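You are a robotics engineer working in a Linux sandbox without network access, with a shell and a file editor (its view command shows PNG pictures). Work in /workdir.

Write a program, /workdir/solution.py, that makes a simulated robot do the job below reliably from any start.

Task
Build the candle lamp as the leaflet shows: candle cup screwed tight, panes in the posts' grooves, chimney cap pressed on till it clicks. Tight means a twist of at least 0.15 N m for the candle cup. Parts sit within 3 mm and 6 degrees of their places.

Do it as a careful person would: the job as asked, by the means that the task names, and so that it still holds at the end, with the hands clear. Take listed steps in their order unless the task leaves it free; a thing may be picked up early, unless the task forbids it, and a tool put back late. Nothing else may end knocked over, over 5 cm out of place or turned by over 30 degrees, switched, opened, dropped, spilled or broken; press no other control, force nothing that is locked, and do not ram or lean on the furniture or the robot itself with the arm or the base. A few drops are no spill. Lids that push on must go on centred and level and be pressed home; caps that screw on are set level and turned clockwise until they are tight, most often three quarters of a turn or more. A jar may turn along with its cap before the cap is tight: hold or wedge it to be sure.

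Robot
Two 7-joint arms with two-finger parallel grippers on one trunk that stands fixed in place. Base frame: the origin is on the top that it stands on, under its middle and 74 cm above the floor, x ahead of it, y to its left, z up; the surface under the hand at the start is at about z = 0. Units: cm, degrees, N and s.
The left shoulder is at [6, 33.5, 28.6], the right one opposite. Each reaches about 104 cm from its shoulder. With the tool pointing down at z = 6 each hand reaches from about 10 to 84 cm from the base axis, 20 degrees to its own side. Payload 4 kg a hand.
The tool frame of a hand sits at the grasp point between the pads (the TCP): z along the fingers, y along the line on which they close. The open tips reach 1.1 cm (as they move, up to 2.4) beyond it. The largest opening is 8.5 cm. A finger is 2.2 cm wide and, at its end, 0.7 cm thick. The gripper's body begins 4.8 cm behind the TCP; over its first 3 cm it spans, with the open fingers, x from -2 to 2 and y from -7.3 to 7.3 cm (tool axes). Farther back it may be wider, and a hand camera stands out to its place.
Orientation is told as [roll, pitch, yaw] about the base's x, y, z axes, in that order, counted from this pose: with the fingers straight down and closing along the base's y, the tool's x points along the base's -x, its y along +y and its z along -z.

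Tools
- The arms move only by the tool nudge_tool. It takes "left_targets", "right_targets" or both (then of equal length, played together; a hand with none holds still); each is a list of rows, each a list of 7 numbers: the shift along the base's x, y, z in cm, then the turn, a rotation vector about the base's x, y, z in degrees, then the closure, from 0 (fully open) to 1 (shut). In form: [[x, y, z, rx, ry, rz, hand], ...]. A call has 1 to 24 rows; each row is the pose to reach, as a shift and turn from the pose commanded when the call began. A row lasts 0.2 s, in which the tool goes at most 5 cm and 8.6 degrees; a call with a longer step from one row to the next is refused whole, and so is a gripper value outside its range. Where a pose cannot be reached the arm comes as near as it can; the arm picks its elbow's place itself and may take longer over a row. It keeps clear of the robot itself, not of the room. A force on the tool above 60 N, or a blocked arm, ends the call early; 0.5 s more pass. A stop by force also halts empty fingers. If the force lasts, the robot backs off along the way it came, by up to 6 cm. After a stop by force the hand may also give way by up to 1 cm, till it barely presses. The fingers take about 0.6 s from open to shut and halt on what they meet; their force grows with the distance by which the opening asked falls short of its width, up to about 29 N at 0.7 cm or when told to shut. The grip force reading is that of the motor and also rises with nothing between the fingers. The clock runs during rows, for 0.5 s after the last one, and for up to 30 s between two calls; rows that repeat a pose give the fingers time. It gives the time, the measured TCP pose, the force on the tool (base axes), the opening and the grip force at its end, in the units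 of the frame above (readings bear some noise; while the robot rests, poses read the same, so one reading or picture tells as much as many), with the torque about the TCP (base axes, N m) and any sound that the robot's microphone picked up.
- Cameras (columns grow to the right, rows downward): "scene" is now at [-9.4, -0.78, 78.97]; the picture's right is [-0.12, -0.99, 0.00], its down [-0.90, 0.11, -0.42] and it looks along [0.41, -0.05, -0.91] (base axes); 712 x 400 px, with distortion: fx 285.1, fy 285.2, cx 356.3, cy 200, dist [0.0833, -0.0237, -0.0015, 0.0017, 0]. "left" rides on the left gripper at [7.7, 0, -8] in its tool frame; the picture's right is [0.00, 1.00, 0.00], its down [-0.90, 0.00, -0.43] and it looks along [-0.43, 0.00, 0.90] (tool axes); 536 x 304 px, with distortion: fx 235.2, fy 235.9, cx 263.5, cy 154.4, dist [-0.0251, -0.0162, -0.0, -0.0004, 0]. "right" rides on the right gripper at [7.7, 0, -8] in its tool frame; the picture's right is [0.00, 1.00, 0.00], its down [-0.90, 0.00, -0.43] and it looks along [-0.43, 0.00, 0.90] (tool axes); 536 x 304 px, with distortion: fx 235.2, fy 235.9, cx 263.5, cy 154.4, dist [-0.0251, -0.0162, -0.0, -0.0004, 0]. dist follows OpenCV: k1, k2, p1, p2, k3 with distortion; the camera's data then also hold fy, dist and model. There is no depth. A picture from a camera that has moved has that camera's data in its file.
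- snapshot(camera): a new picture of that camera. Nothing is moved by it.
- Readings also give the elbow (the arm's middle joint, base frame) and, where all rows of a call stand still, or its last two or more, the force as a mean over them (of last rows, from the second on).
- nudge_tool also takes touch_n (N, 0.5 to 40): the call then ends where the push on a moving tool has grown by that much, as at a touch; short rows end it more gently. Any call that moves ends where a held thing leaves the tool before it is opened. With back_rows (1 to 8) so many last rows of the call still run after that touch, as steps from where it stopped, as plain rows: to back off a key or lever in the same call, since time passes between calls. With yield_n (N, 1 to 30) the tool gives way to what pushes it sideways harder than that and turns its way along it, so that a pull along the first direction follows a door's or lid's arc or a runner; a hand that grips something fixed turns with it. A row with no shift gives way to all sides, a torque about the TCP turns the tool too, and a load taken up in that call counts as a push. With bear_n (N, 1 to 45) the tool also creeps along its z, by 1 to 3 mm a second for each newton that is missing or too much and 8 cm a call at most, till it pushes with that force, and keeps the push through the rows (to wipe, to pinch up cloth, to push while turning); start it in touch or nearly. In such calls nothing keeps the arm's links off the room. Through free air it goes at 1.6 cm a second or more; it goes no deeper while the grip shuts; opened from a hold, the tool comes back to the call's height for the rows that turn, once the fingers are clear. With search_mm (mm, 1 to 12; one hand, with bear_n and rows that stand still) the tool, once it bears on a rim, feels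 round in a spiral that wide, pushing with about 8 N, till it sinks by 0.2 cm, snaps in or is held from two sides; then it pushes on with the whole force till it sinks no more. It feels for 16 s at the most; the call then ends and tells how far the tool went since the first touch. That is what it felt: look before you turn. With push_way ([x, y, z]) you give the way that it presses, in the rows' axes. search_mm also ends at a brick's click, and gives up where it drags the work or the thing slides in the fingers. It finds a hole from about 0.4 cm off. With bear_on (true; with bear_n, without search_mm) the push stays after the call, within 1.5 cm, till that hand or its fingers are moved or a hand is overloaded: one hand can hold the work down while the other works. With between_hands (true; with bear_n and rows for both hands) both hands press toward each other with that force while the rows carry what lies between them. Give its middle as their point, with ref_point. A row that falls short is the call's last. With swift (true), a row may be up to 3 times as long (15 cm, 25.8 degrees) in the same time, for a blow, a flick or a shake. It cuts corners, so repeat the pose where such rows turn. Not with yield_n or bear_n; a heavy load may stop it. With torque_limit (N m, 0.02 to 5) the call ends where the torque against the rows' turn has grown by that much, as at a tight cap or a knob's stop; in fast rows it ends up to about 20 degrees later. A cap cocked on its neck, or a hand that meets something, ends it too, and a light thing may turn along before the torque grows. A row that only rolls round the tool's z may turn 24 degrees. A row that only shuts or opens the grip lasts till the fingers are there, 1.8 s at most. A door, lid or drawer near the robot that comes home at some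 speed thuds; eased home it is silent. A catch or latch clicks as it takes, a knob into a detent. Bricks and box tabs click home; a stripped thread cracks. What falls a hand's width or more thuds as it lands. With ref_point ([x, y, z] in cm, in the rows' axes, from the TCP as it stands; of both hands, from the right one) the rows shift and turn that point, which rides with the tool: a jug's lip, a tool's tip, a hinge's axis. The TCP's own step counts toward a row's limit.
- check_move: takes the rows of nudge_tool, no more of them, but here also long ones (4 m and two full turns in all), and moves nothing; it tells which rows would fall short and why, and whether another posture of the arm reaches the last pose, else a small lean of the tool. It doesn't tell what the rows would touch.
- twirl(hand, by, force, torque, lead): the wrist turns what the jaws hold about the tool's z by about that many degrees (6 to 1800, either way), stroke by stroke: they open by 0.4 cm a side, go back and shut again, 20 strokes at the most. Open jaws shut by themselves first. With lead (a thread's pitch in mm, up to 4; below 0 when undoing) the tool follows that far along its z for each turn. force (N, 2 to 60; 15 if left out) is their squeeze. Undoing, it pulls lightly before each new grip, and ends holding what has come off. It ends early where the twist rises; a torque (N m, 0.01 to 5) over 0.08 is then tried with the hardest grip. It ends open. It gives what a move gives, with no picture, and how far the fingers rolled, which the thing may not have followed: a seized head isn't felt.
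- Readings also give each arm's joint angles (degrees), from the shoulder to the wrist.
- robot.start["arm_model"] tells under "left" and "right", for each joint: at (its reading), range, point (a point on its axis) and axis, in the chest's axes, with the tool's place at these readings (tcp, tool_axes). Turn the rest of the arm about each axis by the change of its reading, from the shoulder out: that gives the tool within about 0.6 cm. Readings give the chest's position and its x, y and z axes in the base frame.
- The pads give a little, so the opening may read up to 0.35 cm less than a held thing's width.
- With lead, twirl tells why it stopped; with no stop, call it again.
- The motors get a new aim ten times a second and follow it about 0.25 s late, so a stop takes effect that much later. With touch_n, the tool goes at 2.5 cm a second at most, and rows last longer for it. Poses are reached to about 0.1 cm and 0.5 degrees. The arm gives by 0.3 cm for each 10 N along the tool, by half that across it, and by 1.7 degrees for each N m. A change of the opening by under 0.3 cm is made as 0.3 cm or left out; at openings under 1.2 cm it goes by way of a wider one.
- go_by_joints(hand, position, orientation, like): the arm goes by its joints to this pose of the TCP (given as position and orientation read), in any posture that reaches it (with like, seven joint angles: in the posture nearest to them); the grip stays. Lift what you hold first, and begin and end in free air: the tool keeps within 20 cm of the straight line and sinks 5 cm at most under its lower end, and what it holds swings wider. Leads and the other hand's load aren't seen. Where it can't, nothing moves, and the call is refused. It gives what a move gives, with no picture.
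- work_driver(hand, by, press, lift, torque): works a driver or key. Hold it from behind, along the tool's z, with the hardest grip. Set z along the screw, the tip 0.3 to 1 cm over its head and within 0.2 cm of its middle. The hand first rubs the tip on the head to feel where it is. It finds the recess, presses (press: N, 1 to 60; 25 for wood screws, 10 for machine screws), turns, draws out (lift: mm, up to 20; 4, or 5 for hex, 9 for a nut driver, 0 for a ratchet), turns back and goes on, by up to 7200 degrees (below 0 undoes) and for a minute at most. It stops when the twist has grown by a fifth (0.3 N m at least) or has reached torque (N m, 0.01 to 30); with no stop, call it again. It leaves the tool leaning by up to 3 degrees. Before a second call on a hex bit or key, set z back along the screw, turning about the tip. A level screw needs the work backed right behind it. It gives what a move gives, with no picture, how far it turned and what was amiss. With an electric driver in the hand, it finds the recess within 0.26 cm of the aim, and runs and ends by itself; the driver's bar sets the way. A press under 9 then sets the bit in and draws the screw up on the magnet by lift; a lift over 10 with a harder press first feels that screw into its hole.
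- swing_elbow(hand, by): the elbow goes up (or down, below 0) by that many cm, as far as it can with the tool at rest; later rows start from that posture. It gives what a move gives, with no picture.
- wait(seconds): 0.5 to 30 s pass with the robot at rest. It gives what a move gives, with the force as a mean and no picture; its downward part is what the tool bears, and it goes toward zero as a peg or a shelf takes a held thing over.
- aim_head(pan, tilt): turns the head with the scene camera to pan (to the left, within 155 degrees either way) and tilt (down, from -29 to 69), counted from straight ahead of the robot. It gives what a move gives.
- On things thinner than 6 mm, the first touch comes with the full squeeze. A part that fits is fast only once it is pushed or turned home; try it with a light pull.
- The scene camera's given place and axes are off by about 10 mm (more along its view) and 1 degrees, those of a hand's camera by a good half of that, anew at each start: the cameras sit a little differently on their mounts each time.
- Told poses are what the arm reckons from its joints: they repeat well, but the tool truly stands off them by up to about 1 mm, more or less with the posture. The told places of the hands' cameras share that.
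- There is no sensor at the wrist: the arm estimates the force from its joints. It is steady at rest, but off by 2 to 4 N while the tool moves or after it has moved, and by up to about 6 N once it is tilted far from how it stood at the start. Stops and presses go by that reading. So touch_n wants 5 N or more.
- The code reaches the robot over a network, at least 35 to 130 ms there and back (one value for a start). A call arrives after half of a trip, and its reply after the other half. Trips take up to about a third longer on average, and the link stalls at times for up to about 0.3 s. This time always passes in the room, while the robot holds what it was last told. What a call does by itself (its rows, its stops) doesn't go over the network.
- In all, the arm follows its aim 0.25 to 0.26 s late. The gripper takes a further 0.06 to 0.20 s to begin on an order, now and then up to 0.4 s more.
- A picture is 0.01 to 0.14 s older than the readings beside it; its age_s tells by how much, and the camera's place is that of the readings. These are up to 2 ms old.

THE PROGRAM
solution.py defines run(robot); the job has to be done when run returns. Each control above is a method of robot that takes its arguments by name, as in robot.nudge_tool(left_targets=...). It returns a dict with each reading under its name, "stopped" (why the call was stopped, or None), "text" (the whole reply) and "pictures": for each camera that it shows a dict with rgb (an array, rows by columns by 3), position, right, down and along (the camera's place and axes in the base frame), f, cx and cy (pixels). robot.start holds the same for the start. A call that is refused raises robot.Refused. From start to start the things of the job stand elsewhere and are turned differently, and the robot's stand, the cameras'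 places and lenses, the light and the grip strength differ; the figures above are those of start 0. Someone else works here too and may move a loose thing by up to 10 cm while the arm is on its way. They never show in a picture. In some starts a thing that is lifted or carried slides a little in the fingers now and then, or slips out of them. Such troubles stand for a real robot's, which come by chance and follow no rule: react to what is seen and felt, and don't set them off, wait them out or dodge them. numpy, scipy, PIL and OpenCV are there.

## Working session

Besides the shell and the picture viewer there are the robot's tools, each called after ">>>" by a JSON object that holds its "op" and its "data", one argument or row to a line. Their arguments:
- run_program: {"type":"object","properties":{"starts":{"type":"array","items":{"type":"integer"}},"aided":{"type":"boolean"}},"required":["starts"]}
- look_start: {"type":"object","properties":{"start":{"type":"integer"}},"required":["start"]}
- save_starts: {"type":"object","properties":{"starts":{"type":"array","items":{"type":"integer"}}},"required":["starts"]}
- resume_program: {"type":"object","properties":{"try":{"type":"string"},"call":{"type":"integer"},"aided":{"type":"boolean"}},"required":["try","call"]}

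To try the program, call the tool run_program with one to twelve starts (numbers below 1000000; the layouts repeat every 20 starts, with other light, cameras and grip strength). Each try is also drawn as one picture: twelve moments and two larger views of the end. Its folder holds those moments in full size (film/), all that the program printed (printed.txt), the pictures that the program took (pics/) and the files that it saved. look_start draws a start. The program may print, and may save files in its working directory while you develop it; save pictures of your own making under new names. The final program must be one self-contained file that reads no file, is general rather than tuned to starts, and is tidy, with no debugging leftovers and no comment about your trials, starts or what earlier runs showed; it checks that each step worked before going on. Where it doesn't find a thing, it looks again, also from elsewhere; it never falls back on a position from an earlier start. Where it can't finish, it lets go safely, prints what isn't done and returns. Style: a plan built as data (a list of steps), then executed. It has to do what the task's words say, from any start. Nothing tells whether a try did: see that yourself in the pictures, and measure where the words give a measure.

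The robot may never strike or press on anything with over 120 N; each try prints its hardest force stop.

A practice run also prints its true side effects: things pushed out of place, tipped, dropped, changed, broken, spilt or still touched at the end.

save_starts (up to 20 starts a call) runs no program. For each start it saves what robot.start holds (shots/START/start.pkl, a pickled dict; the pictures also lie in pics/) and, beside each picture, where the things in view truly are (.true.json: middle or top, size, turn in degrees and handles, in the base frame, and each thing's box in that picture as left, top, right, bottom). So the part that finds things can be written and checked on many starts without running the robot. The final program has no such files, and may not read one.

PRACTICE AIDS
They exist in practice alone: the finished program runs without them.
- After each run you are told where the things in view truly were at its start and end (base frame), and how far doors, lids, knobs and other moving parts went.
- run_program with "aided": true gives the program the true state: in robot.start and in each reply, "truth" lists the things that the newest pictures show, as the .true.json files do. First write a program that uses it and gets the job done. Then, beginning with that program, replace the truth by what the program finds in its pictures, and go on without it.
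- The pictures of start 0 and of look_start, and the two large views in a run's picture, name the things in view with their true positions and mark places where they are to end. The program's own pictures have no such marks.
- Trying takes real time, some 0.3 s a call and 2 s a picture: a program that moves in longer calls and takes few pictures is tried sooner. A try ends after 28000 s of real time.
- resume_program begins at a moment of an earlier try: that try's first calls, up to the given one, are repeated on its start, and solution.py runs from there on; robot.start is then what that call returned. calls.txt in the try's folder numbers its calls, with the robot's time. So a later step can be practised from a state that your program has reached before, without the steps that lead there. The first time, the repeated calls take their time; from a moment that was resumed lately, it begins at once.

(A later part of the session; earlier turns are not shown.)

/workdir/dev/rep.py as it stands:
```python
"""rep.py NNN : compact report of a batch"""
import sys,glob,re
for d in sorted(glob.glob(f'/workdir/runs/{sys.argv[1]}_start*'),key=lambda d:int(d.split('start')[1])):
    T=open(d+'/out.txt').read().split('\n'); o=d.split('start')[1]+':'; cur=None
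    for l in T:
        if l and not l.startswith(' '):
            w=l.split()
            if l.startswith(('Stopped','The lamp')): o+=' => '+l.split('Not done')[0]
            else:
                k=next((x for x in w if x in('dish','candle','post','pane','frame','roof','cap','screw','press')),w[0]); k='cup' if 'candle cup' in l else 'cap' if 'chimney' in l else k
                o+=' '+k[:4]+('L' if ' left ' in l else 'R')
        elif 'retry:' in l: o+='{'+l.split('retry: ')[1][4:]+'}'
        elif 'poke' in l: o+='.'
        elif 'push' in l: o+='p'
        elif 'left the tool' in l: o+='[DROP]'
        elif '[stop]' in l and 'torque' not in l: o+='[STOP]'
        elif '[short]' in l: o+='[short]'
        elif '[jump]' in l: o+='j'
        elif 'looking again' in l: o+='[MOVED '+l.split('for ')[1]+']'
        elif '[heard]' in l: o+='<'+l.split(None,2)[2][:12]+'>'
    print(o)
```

>>> {"op": "run_program", "data": {
  "starts": [29,30,31,32,34,35,36,37,38,39,23,27],
  "aided": true
}}

```text
start 29: the program ran to its end; ended at 796 s after 394 calls; force stops 0; side effects: none; picture: runs/024_start29/film.png
truly, at the start (base frame, cm): lamp foot middle [23.9, -7.1, 1.7], turned 93.0 degrees; drip dish middle [40.8, -10.2, 0.5], turned -73.0 degrees; lamp candle middle [34.1, -7.4, 2.5], turned 178.0 degrees; grooved post middle [21.0, 2.9, 8.2], turned 87.0 degrees; grooved post middle [26.2, 6.7, 8.2], turned 177.0 degrees; grooved post middle [31.0, 2.4, 8.2], turned 87.0 degrees; grooved post middle [36.2, 6.2, 8.2], turned 87.0 degrees; amber pane middle [23.3, -20.7, 6.9], turned -86.0 degrees; amber pane middle [28.5, -20.3, 6.9], turned -86.0 degrees; amber pane middle [33.3, -20.0, 6.9], turned -86.0 degrees; amber pane middle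 [38.3, -19.6, 6.9], turned -86.0 degrees; lamp top frame middle [24.2, -35.7, 0.6], turned -88.0 degrees; lamp roof middle [38.4, 16.8, 3.3], turned -178.0 degrees; candle cup middle [10.9, -12.7, 1.5], turned -47.0 degrees; chimney cap middle [13.6, -22.8, 1.1], turned -104.0 degrees; lamp leaflet middle [58.5, -11.5, 13.3], turned -91.0 degrees
truly, at the end (base frame, cm): lamp foot middle [24.0, -7.0, 1.7], turned 46.0 degrees; grooved post middle [24.1, -12.8, 7.8], turned 46.0 degrees; grooved post middle [29.8, -6.9, 7.8], turned 136.0 degrees; grooved post middle [23.9, -1.2, 7.8], turned -134.0 degrees; grooved post middle [18.2, -7.1, 7.8], turned -44.0 degrees; amber pane middle [21.1, -9.9, 7.7], turned -44.0 degrees; amber pane middle [21.0, -4.1, 7.7], turned 46.0 degrees; amber pane middle [26.9, -9.8, 7.7], turned -135.0 degrees; lamp top frame middle [24.0, -7.0, 14.1], turned -44.0 degrees; lamp roof middle [24.0, -6.9, 17.2], turned -134.0 degrees; chimney cap middle [24.0, -6.9, 20.6], turned -58.0 degrees; carousel platter middle [24.0, -49.0, 9.3], turned -90.0 degrees; post holder middle [28.6, 4.6, 1.2], turned -93.0 degrees; platter holder middle [24.0, -49.0, 1.2], turned -90.0 degrees; pane holder middle [31.0, -20.1, 1.4], turned -86.0 degrees; carousel vane middle [44.3, -52.1, 2.9], turned 0.0 degrees

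start 30: the program ran to its end; ended at 1761 s after 922 calls; force stops 0; side effects: none; picture: runs/024_start30/film.png
truly, at the start (base frame, cm): lamp foot middle [29.9, -36.9, 1.7], turned -97.0 degrees; drip dish middle [40.8, -30.2, 0.5], turned -91.0 degrees; lamp candle middle [54.5, -11.6, 2.5], turned -148.0 degrees; grooved post middle [13.4, -26.6, 8.2], turned 93.0 degrees; grooved post middle [18.1, -22.4, 8.2], turned -177.0 degrees; grooved post middle [23.4, -26.1, 8.2], turned 93.0 degrees; grooved post middle [28.1, -21.8, 8.2], turned 93.0 degrees; amber pane middle [23.9, -51.3, 6.9], turned -90.0 degrees; amber pane middle [29.1, -51.3, 6.9], turned -90.0 degrees; amber pane middle [33.9, -51.3, 6.9], turned -90.0 degrees; amber pane middle [38.9, -51.3, 6.9], turned -90.0 degrees; lamp top frame middle [10.9, -50.2, 0.6], turned 163.0 degrees; lamp roof middle [38.5, -12.2, 3.3], turned -92.0 degrees; candle cup middle [43.6, -37.3, 1.5], turned -148.0 degrees; chimney cap middle [25.1, -62.9, 1.1], turned -153.0 degrees; fondue fork middle [26.6, -4.8, 9.3], turned -90.0 degrees
truly, at the end (base frame, cm): lamp foot middle [31.9, -37.0, 1.7], turned -77.0 degrees; drip dish middle [32.0, -37.0, 2.4], turned -138.0 degrees; lamp candle middle [31.9, -37.0, 6.3], turned 86.0 degrees; grooved post middle [28.9, -41.9, 7.8], turned 13.0 degrees; grooved post middle [19.7, -35.7, 1.7], turned -76.0 degrees; grooved post middle [35.6, -31.7, 8.3], turned -167.0 degrees; grooved post middle [43.3, -36.5, 1.7], turned 133.0 degrees; amber pane middle [16.4, -3.3, 8.2], turned -90.0 degrees; amber pane middle [40.9, -34.4, 2.5], turned -65.0 degrees; amber pane middle [33.9, -52.0, 7.2], turned -91.0 degrees; amber pane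 middle [34.6, -43.8, 5.2], turned -179.0 degrees; lamp top frame middle [10.9, -50.2, 0.6], turned 163.0 degrees; lamp roof middle [38.5, -12.2, 3.3], turned -92.0 degrees; candle cup middle [31.9, -37.0, 3.7], turned -146.0 degrees; chimney cap middle [25.1, -62.9, 1.1], turned -153.0 degrees; fondue fork middle [26.6, 0.8, 9.3], turned -90.0 degrees

start 31: the program ran to its end; ended at 721 s after 354 calls; force stops 0; side effects: none; picture: runs/024_start31/film.png
truly, at the start (base frame, cm): lamp foot middle [36.1, -38.9, 1.7], turned -8.0 degrees; drip dish middle [23.4, -39.4, 0.5], turned 61.0 degrees; lamp candle middle [27.0, -65.4, 2.5], turned 54.0 degrees; grooved post middle [25.5, -28.2, 8.2], turned 88.0 degrees; grooved post middle [30.6, -24.3, 8.2], turned 178.0 degrees; grooved post middle [35.5, -28.5, 8.2], turned 88.0 degrees; grooved post middle [40.6, -24.7, 8.2], turned 88.0 degrees; amber pane middle [24.4, -51.5, 6.9], turned -90.0 degrees; amber pane middle [29.6, -51.5, 6.9], turned -90.0 degrees; amber pane middle [34.4, -51.6, 6.9], turned -90.0 degrees; amber pane middle [39.4, -51.6, 6.9], turned -90.0 degrees; lamp top frame middle [10.0, -62.0, 0.6], turned -138.0 degrees; lamp roof middle [37.9, -14.1, 3.3], turned -89.0 degrees; candle cup middle [13.5, -24.1, 1.5], turned -22.0 degrees; chimney cap middle [15.0, -36.5, 1.1], turned -141.0 degrees; pane holder middle [32.0, -51.5, 1.4], turned -90.0 degrees
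truly, at the end (base frame, cm): lamp foot middle [36.3, -38.9, 1.7], turned -123.0 degrees; drip dish middle [36.2, -38.9, 2.4], turned -25.0 degrees; lamp candle middle [36.2, -38.9, 6.3], turned 102.0 degrees; grooved post middle [34.5, -42.6, 7.5], turned 57.0 degrees; grooved post middle [30.4, -40.0, 7.8], turned -33.0 degrees; grooved post middle [35.5, -28.5, 8.2], turned 88.0 degrees; grooved post middle [40.6, -24.7, 8.2], turned 88.0 degrees; amber pane middle [24.4, -51.5, 6.9], turned -90.0 degrees; amber pane middle [29.6, -51.5, 6.9], turned -90.0 degrees; amber pane middle [34.4, -51.6, 6.9], turned -90.0 degrees; amber pane middle [39.4, -51.6, 6.9], turned -90.0 degrees; lamp top frame middle [10.0, -62.0, 0.6], turned -138.0 degrees; lamp roof middle [37.9, -14.1, 3.3], turned -89.0 degrees; candle cup middle [36.3, -38.9, 3.7], turned -161.0 degrees; chimney cap middle [15.0, -36.5, 1.1], turned -141.0 degrees; pane holder middle [32.0, -51.5, 1.4], turned -90.0 degrees

start 32: the program ran to its end; ended at 1398 s after 768 calls; force stops 0; side effects: none; picture: runs/024_start32/film.png
truly, at the start (base frame, cm): lamp foot middle [29.5, -8.0, 1.7], turned -90.0 degrees; drip dish middle [44.3, -0.6, 0.5], turned -91.0 degrees; lamp candle middle [45.2, -33.1, 2.5], turned -172.0 degrees; grooved post middle [19.7, 2.2, 8.2], turned 87.0 degrees; grooved post middle [24.9, 5.9, 8.2], turned 177.0 degrees; grooved post middle [29.7, 1.7, 8.2], turned 87.0 degrees; grooved post middle [34.9, 5.4, 8.2], turned 87.0 degrees; amber pane middle [22.3, -19.8, 6.9], turned -93.0 degrees; amber pane middle [27.5, -20.1, 6.9], turned -93.0 degrees; amber pane middle [32.3, -20.3, 6.9], turned -93.0 degrees; amber pane middle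 [37.3, -20.6, 6.9], turned -93.0 degrees; lamp top frame middle [23.1, -35.7, 0.6], turned -92.0 degrees; lamp roof middle [37.5, 17.8, 3.3], turned -86.0 degrees; candle cup middle [44.0, 7.3, 1.5], turned -158.0 degrees; chimney cap middle [42.3, -10.9, 1.1], turned -76.0 degrees; lamp leaflet middle [59.9, -6.7, 13.3], turned -89.0 degrees
truly, at the end (base frame, cm): lamp foot middle [29.5, -8.5, 1.7], turned -84.0 degrees; grooved post middle [25.8, -13.0, 7.8], turned 5.0 degrees; grooved post middle [34.0, -12.3, 7.8], turned 96.0 degrees; grooved post middle [25.1, -4.9, 7.8], turned -85.0 degrees; amber pane middle [25.5, -8.9, 7.7], turned -85.0 degrees; amber pane middle [29.9, -12.7, 7.7], turned -175.0 degrees; lamp top frame middle [29.5, -8.5, 14.1], turned -85.0 degrees; lamp roof middle [29.5, -8.5, 17.2], turned -85.0 degrees; chimney cap middle [29.5, -8.5, 20.6], turned -71.0 degrees; carousel platter middle [24.0, -49.0, 9.3], turned -90.0 degrees; carousel vane middle [44.3, -45.8, 2.9], turned 0.0 degrees; pane holder middle [29.9, -20.2, 1.4], turned -93.0 degrees; carousel vane middle [44.3, -52.1, 2.9], turned 0.0 degrees; post holder middle [27.4, 3.8, 1.2], turned -93.0 degrees; carousel crossbar middle [33.5, -48.0, 0.6], turned -88.0 degrees; platter holder middle [24.0, -49.0, 1.2], turned -90.0 degrees

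start 34: the program ran to its end; ended at 438 s after 215 calls; force stops 0; side effects: none; picture: runs/024_start34/film.png
truly, at the start (base frame, cm): lamp foot middle [31.3, 1.1, 1.7], turned -89.0 degrees; drip dish middle [45.0, 14.5, 0.5], turned -109.0 degrees; lamp candle middle [43.2, 1.0, 2.5], turned 67.0 degrees; grooved post middle [21.3, 11.5, 8.2], turned 89.0 degrees; grooved post middle [26.4, 15.4, 8.2], turned 179.0 degrees; grooved post middle [31.3, 11.2, 8.2], turned 89.0 degrees; grooved post middle [36.4, 15.1, 8.2], turned 89.0 degrees; amber pane middle [22.6, -11.4, 6.9], turned -88.0 degrees; amber pane middle [27.9, -11.3, 6.9], turned -88.0 degrees; amber pane middle [32.6, -11.1, 6.9], turned -88.0 degrees; amber pane middle [37.6, -11.0, 6.9], turned -88.0 degrees; lamp top frame middle [10.7, -16.6, 0.6], turned -64.0 degrees; lamp roof middle [37.5, 27.6, 3.3], turned -86.0 degrees; candle cup middle [15.7, 8.6, 1.5], turned 24.0 degrees; chimney cap middle [25.2, 22.8, 1.1], turned -28.0 degrees; lamp leaflet middle [59.9, 1.5, 13.3], turned -89.0 degrees
truly, at the end (base frame, cm): lamp foot middle [31.3, 0.8, 1.7], turned -83.0 degrees; drip dish middle [31.2, 0.8, 2.4], turned 58.0 degrees; lamp candle middle [31.2, 0.8, 6.3], turned 74.0 degrees; grooved post middle [27.7, -3.7, 7.8], turned 7.0 degrees; grooved post middle [34.3, -5.4, 3.8], turned -175.0 degrees; grooved post middle [31.3, 11.2, 8.2], turned 89.0 degrees; grooved post middle [36.4, 15.1, 8.2], turned 89.0 degrees; amber pane middle [22.6, -11.4, 6.9], turned -88.0 degrees; amber pane middle [27.9, -11.3, 6.9], turned -88.0 degrees; amber pane middle [32.6, -11.1, 6.9], turned -88.0 degrees; amber pane middle [37.8, -11.0, 6.9], turned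 -88.0 degrees; lamp top frame middle [10.7, -16.6, 0.6], turned -64.0 degrees; lamp roof middle [37.5, 27.6, 3.3], turned -86.0 degrees; candle cup middle [31.3, 0.8, 3.7], turned 24.0 degrees; chimney cap middle [25.2, 22.8, 1.1], turned -28.0 degrees; fondue fork middle [26.6, 40.8, 9.3], turned -90.0 degrees

start 35: the program ran to its end; ended at 625 s after 308 calls; force stops 0; side effects: none; picture: runs/024_start35/film.png
truly, at the start (base frame, cm): lamp foot middle [29.5, 2.0, 1.7], turned -90.0 degrees; drip dish middle [40.4, 12.3, 0.5], turned -118.0 degrees; lamp candle middle [33.7, -21.0, 2.5], turned 61.0 degrees; grooved post middle [18.1, 11.4, 8.2], turned 89.0 degrees; grooved post middle [23.2, 15.3, 8.2], turned 179.0 degrees; grooved post middle [28.1, 11.2, 8.2], turned 89.0 degrees; grooved post middle [33.2, 15.1, 8.2], turned 89.0 degrees; amber pane middle [21.4, -11.1, 6.9], turned -87.0 degrees; amber pane middle [26.6, -10.9, 6.9], turned -87.0 degrees; amber pane middle [31.4, -10.6, 6.9], turned -87.0 degrees; amber pane middle [36.4, -10.4, 6.9], turned -87.0 degrees; lamp top frame middle [19.5, -25.0, 0.6], turned -117.0 degrees; lamp roof middle [41.0, 25.9, 3.3], turned -88.0 degrees; candle cup middle [43.5, -19.6, 1.5], turned 7.0 degrees; chimney cap middle [45.2, -12.6, 1.1], turned 86.0 degrees; lamp leaflet middle [59.4, 2.0, 13.3], turned -90.0 degrees
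truly, at the end (base frame, cm): lamp foot middle [29.5, 2.1, 1.7], turned -114.0 degrees; drip dish middle [29.5, 2.0, 2.4], turned -122.0 degrees; lamp candle middle [29.5, 2.1, 6.3], turned 59.0 degrees; grooved post middle [24.8, -1.6, 8.9], turned -5.0 degrees; grooved post middle [32.8, -2.4, 8.9], turned 84.0 degrees; grooved post middle [33.7, 5.9, 8.9], turned 176.0 degrees; grooved post middle [12.7, -2.1, 0.9], turned -130.0 degrees; amber pane middle [21.4, -11.1, 6.9], turned -87.0 degrees; amber pane middle [26.6, -10.9, 6.9], turned -87.0 degrees; amber pane middle [31.4, -10.6, 6.9], turned -87.0 degrees; amber pane middle [36.4, -10.4, 6.9], turned -87.0 degrees; lamp top frame middle [19.5, -25.0, 0.6], turned -117.0 degrees; lamp roof middle [41.0, 25.9, 3.3], turned -88.0 degrees; candle cup middle [29.5, 2.1, 3.7], turned -25.0 degrees; chimney cap middle [45.2, -12.6, 1.1], turned 86.0 degrees; post holder middle [25.8, 13.5, 1.2], turned -90.0 degrees

start 36: the program ran to its end; ended at 635 s after 337 calls; force stops 0; side effects: none; picture: runs/024_start36/film.png
truly, at the start (base frame, cm): lamp foot middle [29.5, -3.0, 1.7], turned -90.0 degrees; drip dish middle [43.7, -2.7, 0.5], turned -94.0 degrees; lamp candle middle [51.2, 22.1, 2.5], turned 88.0 degrees; grooved post middle [19.4, 6.1, 8.2], turned 90.0 degrees; grooved post middle [24.3, 10.1, 8.2], turned -180.0 degrees; grooved post middle [29.4, 6.1, 8.2], turned 90.0 degrees; grooved post middle [34.3, 10.1, 8.2], turned 90.0 degrees; amber pane middle [29.2, -15.7, 6.9], turned -93.0 degrees; amber pane middle [34.4, -15.9, 6.9], turned -93.0 degrees; amber pane middle [39.2, -16.1, 6.9], turned -93.0 degrees; amber pane middle [44.2, -16.3, 6.9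], turned -93.0 degrees; lamp top frame middle [11.7, -13.0, 0.6], turned -139.0 degrees; lamp roof middle [38.5, 22.8, 3.3], turned -92.0 degrees; candle cup middle [42.9, 12.1, 1.5], turned -46.0 degrees; chimney cap middle [27.8, 21.0, 1.1], turned 161.0 degrees; fondue fork middle [26.6, 30.2, 9.3], turned -90.0 degrees
truly, at the end (base frame, cm): lamp foot middle [29.3, -3.0, 1.7], turned -100.0 degrees; lamp candle middle [29.3, -3.0, 6.3], turned 79.0 degrees; grooved post middle [24.5, -6.3, 7.8], turned -10.0 degrees; grooved post middle [32.6, -7.7, 7.8], turned 80.0 degrees; grooved post middle [26.0, 1.8, 7.8], turned -100.0 degrees; grooved post middle [34.1, 0.4, 7.8], turned 170.0 degrees; amber pane middle [28.6, -7.0, 7.7], turned 171.0 degrees; amber pane middle [25.3, -2.3, 7.7], turned -100.0 degrees; lamp top frame middle [29.3, -2.9, 14.1], turned -100.0 degrees; lamp roof middle [29.3, -2.9, 17.2], turned -10.0 degrees; chimney cap middle [29.3, -2.9, 20.6], turned -119.0 degrees; fondue leaflet middle [49.5, 53.0, 13.3], turned -90.0 degrees; fondue fork middle [26.6, 35.8, 9.3], turned -90.0 degrees; post holder middle [26.8, 8.1, 1.2], turned -90.0 degrees; warmer leg middle [21.1, 35.8, 5.6], turned -90.0 degrees; pane holder middle [36.8, -16.0, 1.4], turned -93.0 degrees

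start 37: the program ran to its end; ended at 706 s after 374 calls; force stops 0; side effects: none; picture: runs/024_start37/film.png
truly, at the start (base frame, cm): lamp foot middle [29.5, -8.0, 1.7], turned -90.0 degrees; drip dish middle [42.8, -2.2, 0.5], turned 44.0 degrees; lamp candle middle [9.9, -0.2, 2.5], turned 26.0 degrees; grooved post middle [19.5, 1.8, 8.2], turned 89.0 degrees; grooved post middle [24.5, 5.7, 8.2], turned 179.0 degrees; grooved post middle [29.5, 1.6, 8.2], turned 89.0 degrees; grooved post middle [34.5, 5.6, 8.2], turned 89.0 degrees; amber pane middle [15.2, -20.5, 6.9], turned -89.0 degrees; amber pane middle [20.4, -20.4, 6.9], turned -89.0 degrees; amber pane middle [25.2, -20.3, 6.9], turned -89.0 degrees; amber pane middle [30.2, -20.2, 6.9], turned -89.0 degrees; lamp top frame middle [20.6, -36.1, 0.6], turned -3.0 degrees; lamp roof middle [37.7, 18.6, 3.3], turned -96.0 degrees; candle cup middle [40.7, -18.6, 1.5], turned 168.0 degrees; chimney cap middle [11.4, 11.0, 1.1], turned 129.0 degrees; fondue fork middle [26.6, 25.2, 9.3], turned -90.0 degrees
truly, at the end (base frame, cm): lamp foot middle [29.4, -7.5, 1.7], turned -100.0 degrees; lamp candle middle [29.5, -7.5, 6.3], turned 16.0 degrees; grooved post middle [24.7, -10.8, 7.8], turned -9.0 degrees; grooved post middle [32.8, -12.2, 7.8], turned 81.0 degrees; grooved post middle [26.1, -2.7, 7.8], turned -99.0 degrees; grooved post middle [34.2, -4.1, 7.8], turned 171.0 degrees; amber pane middle [25.4, -6.8, 7.7], turned -100.0 degrees; amber pane middle [28.8, -11.5, 7.7], turned 170.0 degrees; lamp top frame middle [29.5, -7.5, 14.1], turned -10.0 degrees; lamp roof middle [29.5, -7.5, 17.2], turned -99.0 degrees; chimney cap middle [29.5, -7.5,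 20.7], turned 120.0 degrees; fondue leaflet middle [49.5, 48.0, 13.3], turned -90.0 degrees; fondue fork middle [26.6, 30.8, 9.3], turned -90.0 degrees; post holder middle [27.0, 3.7, 1.2], turned -91.0 degrees; pane holder middle [22.5, -20.3, 1.4], turned -89.0 degrees; warmer leg middle [21.1, 30.8, 5.6], turned -90.0 degrees

start 38: the program ran to its end; ended at 167 s after 108 calls; force stops 0; side effects: none; picture: runs/024_start38/film.png
truly, at the start (base frame, cm): lamp foot middle [26.4, -36.6, 1.7], turned -86.0 degrees; drip dish middle [43.9, -34.1, 0.5], turned -154.0 degrees; lamp candle middle [37.2, -35.4, 2.5], turned -10.0 degrees; grooved post middle [12.9, -26.7, 8.2], turned 89.0 degrees; grooved post middle [18.0, -22.8, 8.2], turned 179.0 degrees; grooved post middle [22.9, -26.9, 8.2], turned 89.0 degrees; grooved post middle [28.0, -23.0, 8.2], turned 89.0 degrees; amber pane middle [23.9, -51.8, 6.9], turned -89.0 degrees; amber pane middle [29.2, -51.7, 6.9], turned -89.0 degrees; amber pane middle [33.9, -51.6, 6.9], turned -89.0 degrees; amber pane middle [38.9, -51.6, 6.9], turned -89.0 degrees; lamp top frame middle [9.4, -61.9, 0.6], turned -142.0 degrees; lamp roof middle [37.6, -12.2, 3.3], turned -97.0 degrees; candle cup middle [44.4, -42.6, 1.5], turned 67.0 degrees; fondue fork middle [26.6, -4.8, 9.3], turned -90.0 degrees; fondue fork middle [26.6, 0.8, 9.3], turned -90.0 degrees
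truly, at the end (base frame, cm): lamp foot middle [26.5, -36.5, 1.7], turned -86.0 degrees; drip dish middle [26.5, -36.5, 2.5], turned -149.0 degrees; lamp candle middle [37.2, -35.4, 2.5], turned -10.0 degrees; grooved post middle [12.9, -26.7, 8.2], turned 89.0 degrees; grooved post middle [18.0, -22.8, 8.2], turned 179.0 degrees; grooved post middle [22.9, -26.9, 8.2], turned 89.0 degrees; grooved post middle [28.0, -23.0, 8.2], turned 89.0 degrees; amber pane middle [23.9, -51.8, 6.9], turned -89.0 degrees; amber pane middle [29.2, -51.7, 6.9], turned -89.0 degrees; amber pane middle [33.9, -51.6, 6.9], turned -89.0 degrees; amber pane middle [38.9, -51.6, 6.9], turned -89.0 degrees; lamp top frame middle [9.4, -61.9, 0.6], turned -142.0 degrees; lamp roof middle [37.6, -12.2, 3.3], turned -97.0 degrees; candle cup middle [26.5, -36.5, 4.0], turned -48.0 degrees; chimney cap middle [11.4, -46.0, 1.1], turned 31.0 degrees; fondue leaflet middle [49.5, 18.0, 13.3], turned -90.0 degrees

start 39: the program ran to its end; ended at 955 s after 466 calls; force stops 0; side effects: none; picture: runs/024_start39/film.png
truly, at the start (base frame, cm): lamp foot middle [29.3, 40.9, 1.7], turned -92.0 degrees; drip dish middle [44.8, 55.3, 0.5], turned 128.0 degrees; lamp candle middle [43.9, 36.1, 2.5], turned -53.0 degrees; grooved post middle [22.7, 53.8, 8.2], turned 90.0 degrees; grooved post middle [27.7, 57.8, 8.2], turned -180.0 degrees; grooved post middle [32.7, 53.8, 8.2], turned 90.0 degrees; grooved post middle [37.7, 57.8, 8.2], turned 90.0 degrees; amber pane middle [23.9, 28.7, 6.9], turned -90.0 degrees; amber pane middle [29.1, 28.7, 6.9], turned -90.0 degrees; amber pane middle [33.9, 28.7, 6.9], turned -90.0 degrees; amber pane middle [38.9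, 28.7, 6.9], turned -90.0 degrees; lamp top frame middle [7.0, 19.2, 0.6], turned -169.0 degrees; lamp roof middle [38.5, 68.1, 3.3], turned -90.0 degrees; candle cup middle [40.6, 44.8, 1.5], turned 15.0 degrees; chimney cap middle [10.2, 42.8, 1.1], turned 5.0 degrees; warmer leg middle [21.1, 80.8, 5.6], turned -90.0 degrees
truly, at the end (base frame, cm): lamp foot middle [29.6, 40.5, 1.7], turned -166.0 degrees; grooved post middle [26.6, 35.4, 7.8], turned 14.0 degrees; grooved post middle [24.6, 43.4, 7.8], turned -76.0 degrees; grooved post middle [34.6, 37.5, 7.8], turned 105.0 degrees; amber pane middle [25.6, 39.4, 7.7], turned 104.0 degrees; amber pane middle [30.7, 36.5, 7.7], turned -165.0 degrees; lamp top frame middle [29.7, 40.4, 14.1], turned -166.0 degrees; lamp roof middle [29.6, 40.5, 17.2], turned -76.0 degrees; chimney cap middle [29.6, 40.5, 20.7], turned 20.0 degrees; pane holder middle [31.4, 28.4, 1.4], turned -89.0 degrees; carousel vane middle [44.3, -27.3, 2.9], turned 0.0 degrees; post holder middle [30.2, 55.7, 1.2], turned -89.0 degrees; carousel vane middle [44.3, -21.0, 2.9], turned 0.0 degrees; lamp leaflet middle [59.4, 42.0, 13.3], turned -90.0 degrees; carousel leaflet middle [59.4, -18.0, 13.3], turned -90.0 degrees; carousel vane middle [44.3, -14.7, 2.9], turned 0.0 degrees

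start 23: the program ran to its end; ended at 518 s after 283 calls; force stops 0; side effects: none; picture: runs/024_start23/film.png
truly, at the start (base frame, cm): lamp foot middle [29.5, -8.0, 1.7], turned -90.0 degrees; drip dish middle [41.3, -7.8, 0.5], turned 45.0 degrees; lamp candle middle [14.7, 7.8, 2.5], turned 40.0 degrees; grooved post middle [20.4, 1.6, 8.2], turned 92.0 degrees; grooved post middle [25.3, 5.7, 8.2], turned -178.0 degrees; grooved post middle [30.4, 1.9, 8.2], turned 92.0 degrees; grooved post middle [35.3, 6.0, 8.2], turned 92.0 degrees; amber pane middle [23.2, -22.4, 6.9], turned -93.0 degrees; amber pane middle [28.4, -22.6, 6.9], turned -93.0 degrees; amber pane middle [33.2, -22.9, 6.9], turned -93.0 degrees; amber pane middle [38.2, -23.1, 6.9], turned -93.0 degrees; lamp top frame middle [24.3, -36.0, 0.6], turned -176.0 degrees; lamp roof middle [49.3, 17.5, 3.3], turned -86.0 degrees; candle cup middle [14.6, -13.1, 1.5], turned 79.0 degrees; chimney cap middle [1.9, -15.2, 1.1], turned 82.0 degrees; lamp leaflet middle [57.4, -13.9, 13.3], turned -87.0 degrees
truly, at the end (base frame, cm): lamp foot middle [29.6, -8.2, 1.7], turned -90.0 degrees; drip dish middle [29.6, -8.1, 2.4], turned 44.0 degrees; lamp candle middle [29.6, -8.2, 6.3], turned 60.0 degrees; grooved post middle [25.5, -12.3, 7.8], turned 1.0 degrees; grooved post middle [33.7, -12.3, 7.8], turned 90.0 degrees; grooved post middle [39.5, -3.5, 2.1], turned 0.0 degrees; grooved post middle [35.3, 6.1, 8.2], turned 91.0 degrees; amber pane middle [23.2, -22.4, 6.9], turned -93.0 degrees; amber pane middle [28.4, -22.6, 6.9], turned -93.0 degrees; amber pane middle [33.2, -22.9, 6.9], turned -93.0 degrees; amber pane middle [38.2, -23.1, 6.9], turned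 -93.0 degrees; lamp top frame middle [24.3, -36.0, 0.6], turned -176.0 degrees; lamp roof middle [49.3, 17.5, 3.3], turned -86.0 degrees; candle cup middle [29.6, -8.2, 3.7], turned 67.0 degrees; chimney cap middle [1.9, -15.2, 1.1], turned 82.0 degrees; post holder middle [27.9, 3.9, 1.2], turned -89.0 degrees

start 27: the program ran to its end; ended at 832 s after 392 calls; force stops 0; side effects: none; picture: runs/024_start27/film.png
truly, at the start (base frame, cm): lamp foot middle [26.3, -9.8, 1.7], turned -67.0 degrees; drip dish middle [39.0, -9.5, 0.5], turned 139.0 degrees; lamp candle middle [12.3, 7.1, 2.5], turned 36.0 degrees; grooved post middle [21.0, 2.6, 8.2], turned 90.0 degrees; grooved post middle [26.0, 6.6, 8.2], turned 180.0 degrees; grooved post middle [31.0, 2.6, 8.2], turned 90.0 degrees; grooved post middle [36.0, 6.6, 8.2], turned 90.0 degrees; amber pane middle [24.8, -25.8, 6.9], turned -82.0 degrees; amber pane middle [30.0, -25.1, 6.9], turned -82.0 degrees; amber pane middle [34.7, -24.4, 6.9], turned -82.0 degrees; amber pane middle [39.7, -23.8, 6.9], turned -82.0 degrees; lamp top frame middle [0.4, -15.8, 0.6], turned 16.0 degrees; lamp roof middle [39.5, 17.0, 3.3], turned 93.0 degrees; candle cup middle [14.7, -3.7, 1.5], turned 63.0 degrees; chimney cap middle [26.8, 17.6, 1.1], turned 96.0 degrees; lamp leaflet middle [59.3, -1.5, 13.3], turned -91.0 degrees
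truly, at the end (base frame, cm): lamp foot middle [25.2, -11.8, 1.7], turned -82.0 degrees; drip dish middle [25.3, -11.8, 2.4], turned 143.0 degrees; lamp candle middle [25.2, -11.8, 6.3], turned 43.0 degrees; grooved post middle [14.4, -17.9, 1.7], turned -170.0 degrees; grooved post middle [34.1, -19.2, 3.6], turned 98.0 degrees; grooved post middle [28.7, -7.2, 7.8], turned -172.0 degrees; grooved post middle [20.6, -8.4, 7.8], turned -82.0 degrees; amber pane middle [25.4, -28.9, 6.4], turned -98.0 degrees; amber pane middle [30.0, -25.1, 6.9], turned -82.0 degrees; amber pane middle [34.7, -24.5, 6.9], turned -82.0 degrees; amber pane middle [39.7, -23.8, 6.9], turned -82.0 degrees; lamp top frame middle [0.4, -15.8, 0.6], turned 16.0 degrees; lamp roof middle [39.5, 17.0, 3.3], turned 93.0 degrees; candle cup middle [25.2, -11.8, 3.7], turned 59.0 degrees; chimney cap middle [26.8, 17.6, 1.1], turned 96.0 degrees; fondue leaflet middle [49.5, 48.0, 13.3], turned -90.0 degrees
```

```bash
cd /workdir && python3 dev/rep.py 024 | cut -c1-900
```

```text
23: dishL{fingers miss the dish} dishL[MOVED dish]{dish has moved} dishL. cupL. screL candR. postL. postL. postL.............{post does not look seated} postL{fingers miss the post} postL{fingers miss the post} postL{fingers miss the post} postL{fingers miss the post} postL{fingers miss the post} postL{fingers miss the post} => Stopped: the fingers miss the post. 
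27: dishL[DROP]{dish slipped out} dishL. cupL. screL candR..... postL. postL... postL{hand does not get to the post} postL{hand does not get to the post} postR. postL{hand does not get to the post} postL{hand does not get to the post} postR. paneL{hand does not get to the pane} paneR............[MOVED foot].....{ot find the foot again} paneL{hand does not get to the pane} paneR{hand does not get to the pane} paneR{hand does not get to the pane} paneL{hand does not get to the pane} paneR{hand does not get to the pane} => Stopped: the hand does not get to the pane. 
29: dishL. cupL. screL candL[MOVED foot].. postL. postL. postL. postL. paneR. paneL..p paneL. paneL..... framL{hand does not get to the frame} framL[MOVED frame]{frame has moved} framL.. roofR. capL... presL<snap> => The lamp is built.
30: dishL. cupR. screR candR..... postR. postR. postL. postL. paneR...p paneR.p.p...p paneR..................{pane does not go in} paneR.......p.p.p.p.p{pane does not go in} paneR.....................p........................{pane does not go in} paneR.......p...{pane does not go in} paneR[MOVED pane rack]{pane has moved} paneR.....p.p[MOVED pane rack].p[MOVED pane rack].p[MOVED pane rack]....{pane does not go in} paneR[MOVED pane rack]{pane has moved} => Stopped: the pane has moved. 
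31: dishL. cupL[short]{left arm does not get through} cupL[DROP]{cup slipped out} cupL{left arm does not get through} cupL[short]{left arm does not get through} cupR........ screR{cup does not get tight} screR candR... postR. postR.{post does not look seated} postR{fingers miss the post} postR{fingers miss the post} postR{fingers miss the post} postR{fingers miss the post} postR{fingers miss the post} postR{fingers miss the post} => Stopped: the fingers miss the post. 
32: dishL{fingers miss the dish} dishL[MOVED dish]{dish has moved} dishL. cupL. screL candR... postL........ postL..... postL... postL................................{post does not go in} postL...............................{post does not go in} postL.... paneR....p paneL. paneL. paneL. framL. roofR. capL. presL<snap> => The lamp is built.
34:j dishL. cupR. screL candL. postL. postL.......{post does not look seated} postL{hand does not get to the post} postR{fingers miss the post} postR{grooves face another way} postR{grooves face another way} postR{fingers miss the post} postR{fingers miss the post} => Stopped: the fingers miss the post. 
35:j[short]j dishR. cupL. screL candL... postL.. postL. postL. postL.{post does not look seated} postL{fingers miss the post} postL{fingers miss the post} postL{fingers miss the post} postL[MOVED foot]{ot find the foot again} postL[short][short]{hand does not get to the post} postL[short]{hand does not get to the post} => Stopped: the hand does not get to the post. 
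36: dishL.{dish does not look seated} dishL. cupL. screL candL. postL. postL. postL. postL. paneL. paneL. paneL. paneL. framL. roofR. capR. presR<snap> => The lamp is built.
37: dishL. cupL. screL candL. postL. postL. postL. postL. paneL.p paneL. paneL. paneL. framL. roofR................. capR. presR<snap> => The lamp is built.
38: dishR.{dish does not look seated} dishL. cupR. screL{left arm does not get through} screL{left arm does not get through} screL{left arm does not get through} screL{left arm does not get through} screL{left arm does not get through} screL{left arm does not get through} screL{left arm does not get through} => Stopped: the left arm does not get through. 
39: dishL. cupL. screL candL. postL. postL. postL................................................{post does not go in} postL. postL. paneL. paneL. paneL. paneL. framL. roofL. capL. presL<snap> => The lamp is built.
```

```bash
cd /workdir && sed -n '/^post 3/,/fingers miss/p' runs/024_start23/out.txt | cut -c1-130; sed -n '/^post 2/,/hand does/p' runs/024_start34/out.txt | cut -c1-130
```

```text
post 3 in the foot left 0.0 [30.42  1.92 12.63 91.12  0.    0.  ] 351.7
   sight post rack 0.42 [ 0.02  0.08 -0.14]
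   grooves [0.28 0.33 0.05 0.07] [1, 3, 8, 4]
   grip 1.8
   held 0.5 [-0.04 -0.06]
   sight foot 0.66 [-0.01 -0.04 -0.03]
   shove from [-0.13  0.06  1.08]
   poke [-0.03  0.03  1.06] [ 1.  -0.8  0.4]
     aim [0. 0.] got [-0.09  0.05]
   shove from [-0.12  0.03  1.08]
   poke [-0.    0.03  1.02] [ 1.9 -1.2  1.9]
     aim [ 0.07 -0.03] got [0.03 0.02]
   shove from [-0.11  0.02  1.04]
   poke [-0.04 -0.    1.02] [ 1.3 -1.   0.5]
     aim [ 0.02 -0.09] got [-0.05 -0.06]
   shove from [-0.04  0.08  1.02]
   poke [-0.04  0.05  1.02] [1.9 0.2 1.7]
     aim [ 0.09 -0.09] got [ 0.02 -0.03]
   sight foot 0.66 [-0.01 -0.02 -0.12]
   shove from [-0.04  0.07  1.01]
   poke [-0.07  0.05  1.01] [ 0.7 -2.   2.1]
     aim [ 0.14 -0.12] got [ 0.01 -0.05]
   shove from [-0.09  0.06  1.  ]
   poke [-0.02  0.01  0.98] [ 1.4 -2.4  2.3]
     aim [0.09 0.03] got [-0.   0.1]
   shove from [-0.12  0.08  0.98]
   poke [-0.01  0.04  0.99] [ 0.7 -0.5  1.8]
     aim [ 0.19 -0.01] got [0.15 0.11]
   shove from [-0.06  0.04  0.97]
   poke [-0.04  0.01  0.96] [ 1.1 -1.2  2.6]
     aim [ 0.19 -0.08] got [0.1  0.01]
   sight foot 0.65 [ 0.02 -0.01 -0.09]
   shove from [-0.05  0.01  0.94]
   poke [-0.01 -0.01  0.93] [ 1.  -0.7  1.5]
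     aim [ 0.25 -0.12] got [ 0.19 -0.05]
   shove from [-0.03  0.03  0.96]
   poke [-0.03 -0.    0.94] [ 1.4 -0.8  0.3]
     aim [ 0.23 -0.18] got [ 0.19 -0.15]
   shove from [-0.08  0.09  0.93]
   poke [0.03 0.03 0.89] [ 0.5 -1.9  0.3]
     aim [ 0.29 -0.1 ] got [0.29 0.01]
   shove from [-0.07  0.01  0.88]
   poke [ 0.02 -0.    0.82] [ 0.4 -1.9 -0.4]
     aim [ 0.29 -0.1 ] got [ 0.25 -0.03]
   sight foot 0.65 [-0.01 -0.07 -0.07]
   shove from [-0.1   0.09  0.84]
   poke [0.02 0.06 0.74] [ 0.5 -1.   1.8]
     aim [ 0.32 -0.12] got [ 0.29 -0.01]
   sight foot 0.67 [ 0.02  0.03 -0.22]
   placed 0.19 [ 0.19 -0.38  0.02  0.    0.07 -0.18]
   retry: the post does not look seated
post 3 in the foot left 0.0 [  33.71   -4.03   12.23 -179.83    0.      0.  ] 463.9
   sight foot 0.55 [-0.02 -0.03 -0.05]
   grooves [0.28 0.33 0.04 0.07] [1, 3, 9, 4]
   grip 0.0
   retry: the fingers miss the post
post 3 in the foot left 0.0 [  33.69   -4.06   12.23 -179.88    0.      0.  ] 473.2
   sight foot 0.55 [-0.01 -0.   -0.22]
   grooves [0.28 0.33 0.04 0.07] [1, 3, 10, 4]
   grip 0.0
   retry: the fingers miss the post
post 3 in the foot left 0.0 [ 33.7   -4.08  12.23 179.91   0.     0.  ] 481.8
   sight foot 0.55 [0.01 0.   0.1 ]
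   grooves [0.28 0.33 0.04 0.07] [1, 3, 11, 4]
   grip 0.0
   retry: the fingers miss the post
post 3 in the foot left 0.0 [  33.7    -4.07   12.23 -180.      0.      0.  ] 490.3
   sight foot 0.56 [-0.    0.    0.01]
   grooves [0.28 0.33 0.04 0.07] [1, 3, 12, 4]
   grip 0.0
   retry: the fingers miss the post
post 3 in the foot left 0.0 [  33.69   -4.07   12.23 -179.98    0.      0.  ] 498.7
   sight foot 0.55 [-0.01 -0.01 -0.16]
   grooves [0.28 0.33 0.04 0.07] [1, 3, 13, 4]
   grip 0.0
   retry: the fingers miss the post
post 3 in the foot left 0.0 [ 33.69  -4.09  12.23 179.86   0.     0.  ] 507.3
   sight foot 0.56 [0.02 0.01 0.13]
   grooves [0.28 0.33 0.05 0.07] [1, 3, 14, 4]
   grip 0.0
   retry: the fingers miss the post
post 2 in the foot left 0.0 [ 26.36  15.32  12.63 178.84   0.     0.  ] 314.4
   sight post rack 0.6 [0.01 0.01 0.05]
   grooves [0.15 0.31 0.06 0.08] [0, 8, 5, 2]
   grip 1.79
   held 0.61 [0.04 0.01]
   sight foot 0.67 [-0.02  0.03 -0.2 ]
   shove from [0.02 0.01 1.23]
   poke [ 0.03 -0.11  1.11] [-1.2 -0.9  0.3]
     aim [0. 0.] got [ 0.05 -0.13]
   shove from [-0.   -0.02  1.27]
   poke [-0.02 -0.12  1.21] [ 0.  -0.1  1.3]
     aim [-0.03  0.07] got [-0.03 -0.07]
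   shove from [-0.03 -0.04  1.14]
   poke [-0.04 -0.11  1.12] [-0.3 -0.5  0.6]
     aim [0.08 0.05] got [ 0.05 -0.14]
   shove from [ 0.01 -0.01  1.13]
   poke [ 0.01 -0.16  1.07] [0.6 0.  1. ]
     aim [0.01 0.14] got [ 0.02 -0.04]
   sight foot 0.67 [-0.    0.    0.14]
   shove from [-0.04  0.01  1.08]
   poke [-0.05 -0.05  1.03] [ 0.7 -0.8  1.2]
     aim [-0.01  0.19] got [-0.08  0.13]
   shove from [ 0.   -0.    1.01]
   poke [ 0.06 -0.35  0.9 ] [0.1 0.  0.3]
     aim [-0.01  0.18] got [ 0.06 -0.25]
   shove from [ 0.06 -0.36  0.88]
   poke [ 0.09 -0.72  0.76] [-0.9 -0.9  2.2]
     aim [-0.02  0.22] got [ 0.08 -0.63]
   sight foot 0.69 [ 0.   -0.02 -0.16]
   placed 0.48 [-0.73  0.09 -0.12  0.    1.41  2.12]
   retry: the post does not look seated
post 2 in the foot left 0.0 [35.83 -2.75 12.23 97.16  0.    0.  ] 386.0
   sight foot 0.58 [-0.03  0.02  0.1 ]
   grooves [0.15 0.31 0.11 0.08] [0, 8, 6, 2]
   retry: the hand does not get to the post
post 2 in the foot right 0.0 [35.8  -2.73 12.23 97.25  0.    0.  ] 392.5
   sight foot 0.59 [ 0.17  0.12 -0.07]
   grooves [0.15 0.31 0.14 0.08] [0, 8, 7, 2]
   grip 0.0
   retry: the fingers miss the post
post 2 in the foot right 0.0 [35.95 -2.6  12.23 97.18  0.    0.  ] 406.9
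   sight foot 0.61 [-0.01 -0.   -0.13]
   grooves [0.15 0.31 0.17 0.08] [0, 8, 8, 2]
   retry: the grooves face another way
post 2 in the foot right 0.1 [ 35.93  -2.61  12.23 -82.94   0.     0.  ] 407.9
   sight foot 0.63 [ 0.03 -0.09  0.01]
   grooves [0.31 0.17 0.08 0.28] [8, 8, 2, 1]
   retry: the grooves face another way
post 2 in the foot right 0.0 [35.97 -2.69 12.23 97.07  0.    0.  ] 414.0
   sight foot 0.59 [0.01 0.1  0.28]
   grooves [0.28 0.31 0.2  0.08] [1, 8, 9, 2]
   grip 0.0
   retry: the fingers miss the post
post 2 in the foot right 0.0 [35.99 -2.57 12.23 97.35  0.    0.  ] 427.6
   sight foot 0.6 [-0.02 -0.   -0.22]
   grooves [0.28 0.31 0.21 0.08] [1, 8, 10, 2]
   grip 0.0
   retry: the fingers miss the post
Stopped: the fingers miss the post. Not done: post 2 in the foot; post 3 in the foot; post 4 in the foot; pane 1 in the grooves; p
```

```bash
cd /workdir && sed -n '/^screw/,/fingers miss/p' runs/024_start35/out.txt | cut -c1-130 | grep -v "^   grip 2\."
```

```text
screw left 22 [  29.52    2.      6.18 -119.94    0.      0.  ] 238.8
   sight foot 0.88 [ 0.01 -0.09 -0.11]
   stroke 168 None 168.0 [-1.3  4.  15.7] 2.64 -0.1 [-0.21, 0.09, -0.09]
   stroke 168 None 336.0 [-2.3  2.3 12.3] 2.64 -0.15 [-0.01, -0.06, -0.01]
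   stroke 168 None 504.0 [-0.9  2.6 11.8] 2.68 -0.23 [-0.01, -0.01, 0.07]
   stroke 168 None 672.0 [-2.6  3.4 11.6] 2.6 -0.15 [0.09, -0.25, 0.05]
   stroke 168 None 840.0 [-2.4  4.9 11.7] 2.68 -0.3 [-0.05, 0.03, 0.02]
   stroke 168 None 1008.0 [-3.5  3.3 15.8] 2.6 -0.1 [0.3, 0.09, -0.15]
   stroke 168 None 1176.0 [-1.2 -1.3  3.3] 2.6 -0.54 [0.13, -0.09, 0.02]
   [stop] 135 stopped in row 3 (left hand): the torque grew by the amount asked; the commanded pose is now the measured one
   stroke 16 stop 1192.0 [1.2 0.4 2.9] 2.64 -0.34 [0.04, 0.18, -0.12]
   [stop] 139 stopped in row 4 (left hand): the torque grew by the amount asked; the commanded pose is now the measured one
   stroke 16 stop 1208.0 [-0.8  0.9  2.8] 2.68 -0.38 [-0.15, 0.0, 0.06]
   sight foot 0.4 [ 0.11  0.12 -1.71]
candle in the cup left 0.1 [ 33.69 -21.07   4.12  40.     0.     0.  ] 349.1
   sight candle 0.79 [0.03 0.05 0.  ]
   held 0.45 [ 0.02 -0.01]
   sight foot 0.38 [0.03 0.   0.29]
   in hand candle 0.75 0.76 [-0.01 -0.02 -0.04  0.08  0.5  -0.13]
   shove from [0.03 0.06 1.33]
   poke [0.04 0.06 1.31] [-1.3  1.5  2.3]
     aim [0. 0.] got [0.03 0.04]
   shove from [ 0.03 -0.    1.4 ]
   poke [ 0.05 -0.01  1.4 ] [ 0.6 -0.4  3.5]
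     aim [-0.04 -0.04] got [ 0.01 -0.07]
   shove from [0.03 0.04 1.35]
   poke [-0.03  0.05 -0.  ] [1.1 1.3 4.7]
     aim [-0.07  0.07] got [-0.1   0.11]
   placed 0.89 [-0.   -0.   -0.03  0.    0.16 -0.52]
post 1 in the foot left 0.0 [18.14 11.39 12.63 88.62  0.    0.  ] 391.4
   sight post rack 0.63 [0.15 0.3  1.1 ]
   grooves [0.31 0.32 0.06 0.08] [3, 2, 8, 8]
   grip 1.8
   held 0.69 [ 0.08 -0.04]
   sight foot 0.37 [-0.01  0.01 -2.69]
   shove from [-0.01  0.03  1.11]
   poke [0.02 0.   1.07] [ 1.1 -0.1  1.6]
     aim [0. 0.] got [-0.02  0.06]
   shove from [-0.01  0.04  0.96]
   poke [ 0.   -0.05  0.46] [-0.2 -0.4  2.9]
     aim [ 0.01 -0.07] got [ 0.03 -0.12]
   sight foot 0.51 [  0.01  -0.06 -17.69]
   placed 0.55 [ 0.03  0.09  0.14  0.   -0.37  0.7 ]
post 2 in the foot left 0.0 [ 23.36  15.51  12.63 179.32   0.     0.  ] 423.1
   sight post rack 0.64 [-0.08 -0.04  0.14]
   grooves [0.32 0.34 0.07 0.09] [2, 10, 7, 3]
   grip 1.8
   held 0.69 [-0.11 -0.03]
   sight foot 0.43 [-0.17 -0.04 -1.57]
   shove from [-0.01 -0.01  1.13]
   poke [-0.02 -0.02  0.74] [1.4 1.4 3.4]
     aim [0. 0.] got [-0.07 -0.1 ]
   sight foot 0.46 [-0.01 -0.01  0.5 ]
   placed 0.69 [ 0.46  0.01  0.16  0.    1.1  -0.43]
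post 3 in the foot left 0.0 [28.27 11.47 12.63 89.66  0.    0.  ] 452.4
   sight post rack 0.58 [ 0.06  0.02 -0.19]
   grooves [0.33 0.27 0.05 0.08] [3, 5, 11, 7]
   grip 1.8
   held 0.61 [ 0.05 -0.04]
   sight foot 0.42 [-0.1   0.09  3.81]
   shove from [-0.01  0.02  1.1 ]
   poke [ 0.11 -0.05 -0.04] [-0.9  2.4 15.3]
     aim [0. 0.] got [ 0.21 -0.05]
   sight foot 0.45 [-0.13 -0.13 -2.12]
   placed 0.59 [ 0.1  -0.01 -0.26  0.   -0.1  -0.16]
post 4 in the foot left 0.0 [  33.33   15.45   12.63 -179.9     0.      0.  ] 477.3
   sight post rack 0.6 [-0.05 -0.02 -0.31]
   grooves [0.35 0.35 0.06 0.08] [4, 5, 11, 4]
   grip 1.8
   held 0.63 [ 0.03 -0.02]
   sight foot 0.46 [ 0.24 -0.2  -0.92]
   shove from [-0.    0.04  1.09]
   poke [ 0.03 -0.   -0.28] [ 0.9  1.9 14.8]
     aim [0. 0.] got [ 0.09 -0.03]
   sight foot 0.48 [ 0.01 -0.04  0.26]
   placed 0.1 [-0.19  0.16  0.06  0.   -1.33  2.21]
   retry: the post does not look seated
post 4 in the foot left 0.0 [25.45  6.75 12.23 -5.96  0.    0.  ] 504.4
   sight foot 0.38 [-0.06 -0.04 -0.7 ]
   grooves [0.35 0.35 0.06 0.07] [4, 5, 11, 5]
   grip 0.0
   retry: the fingers miss the post
```

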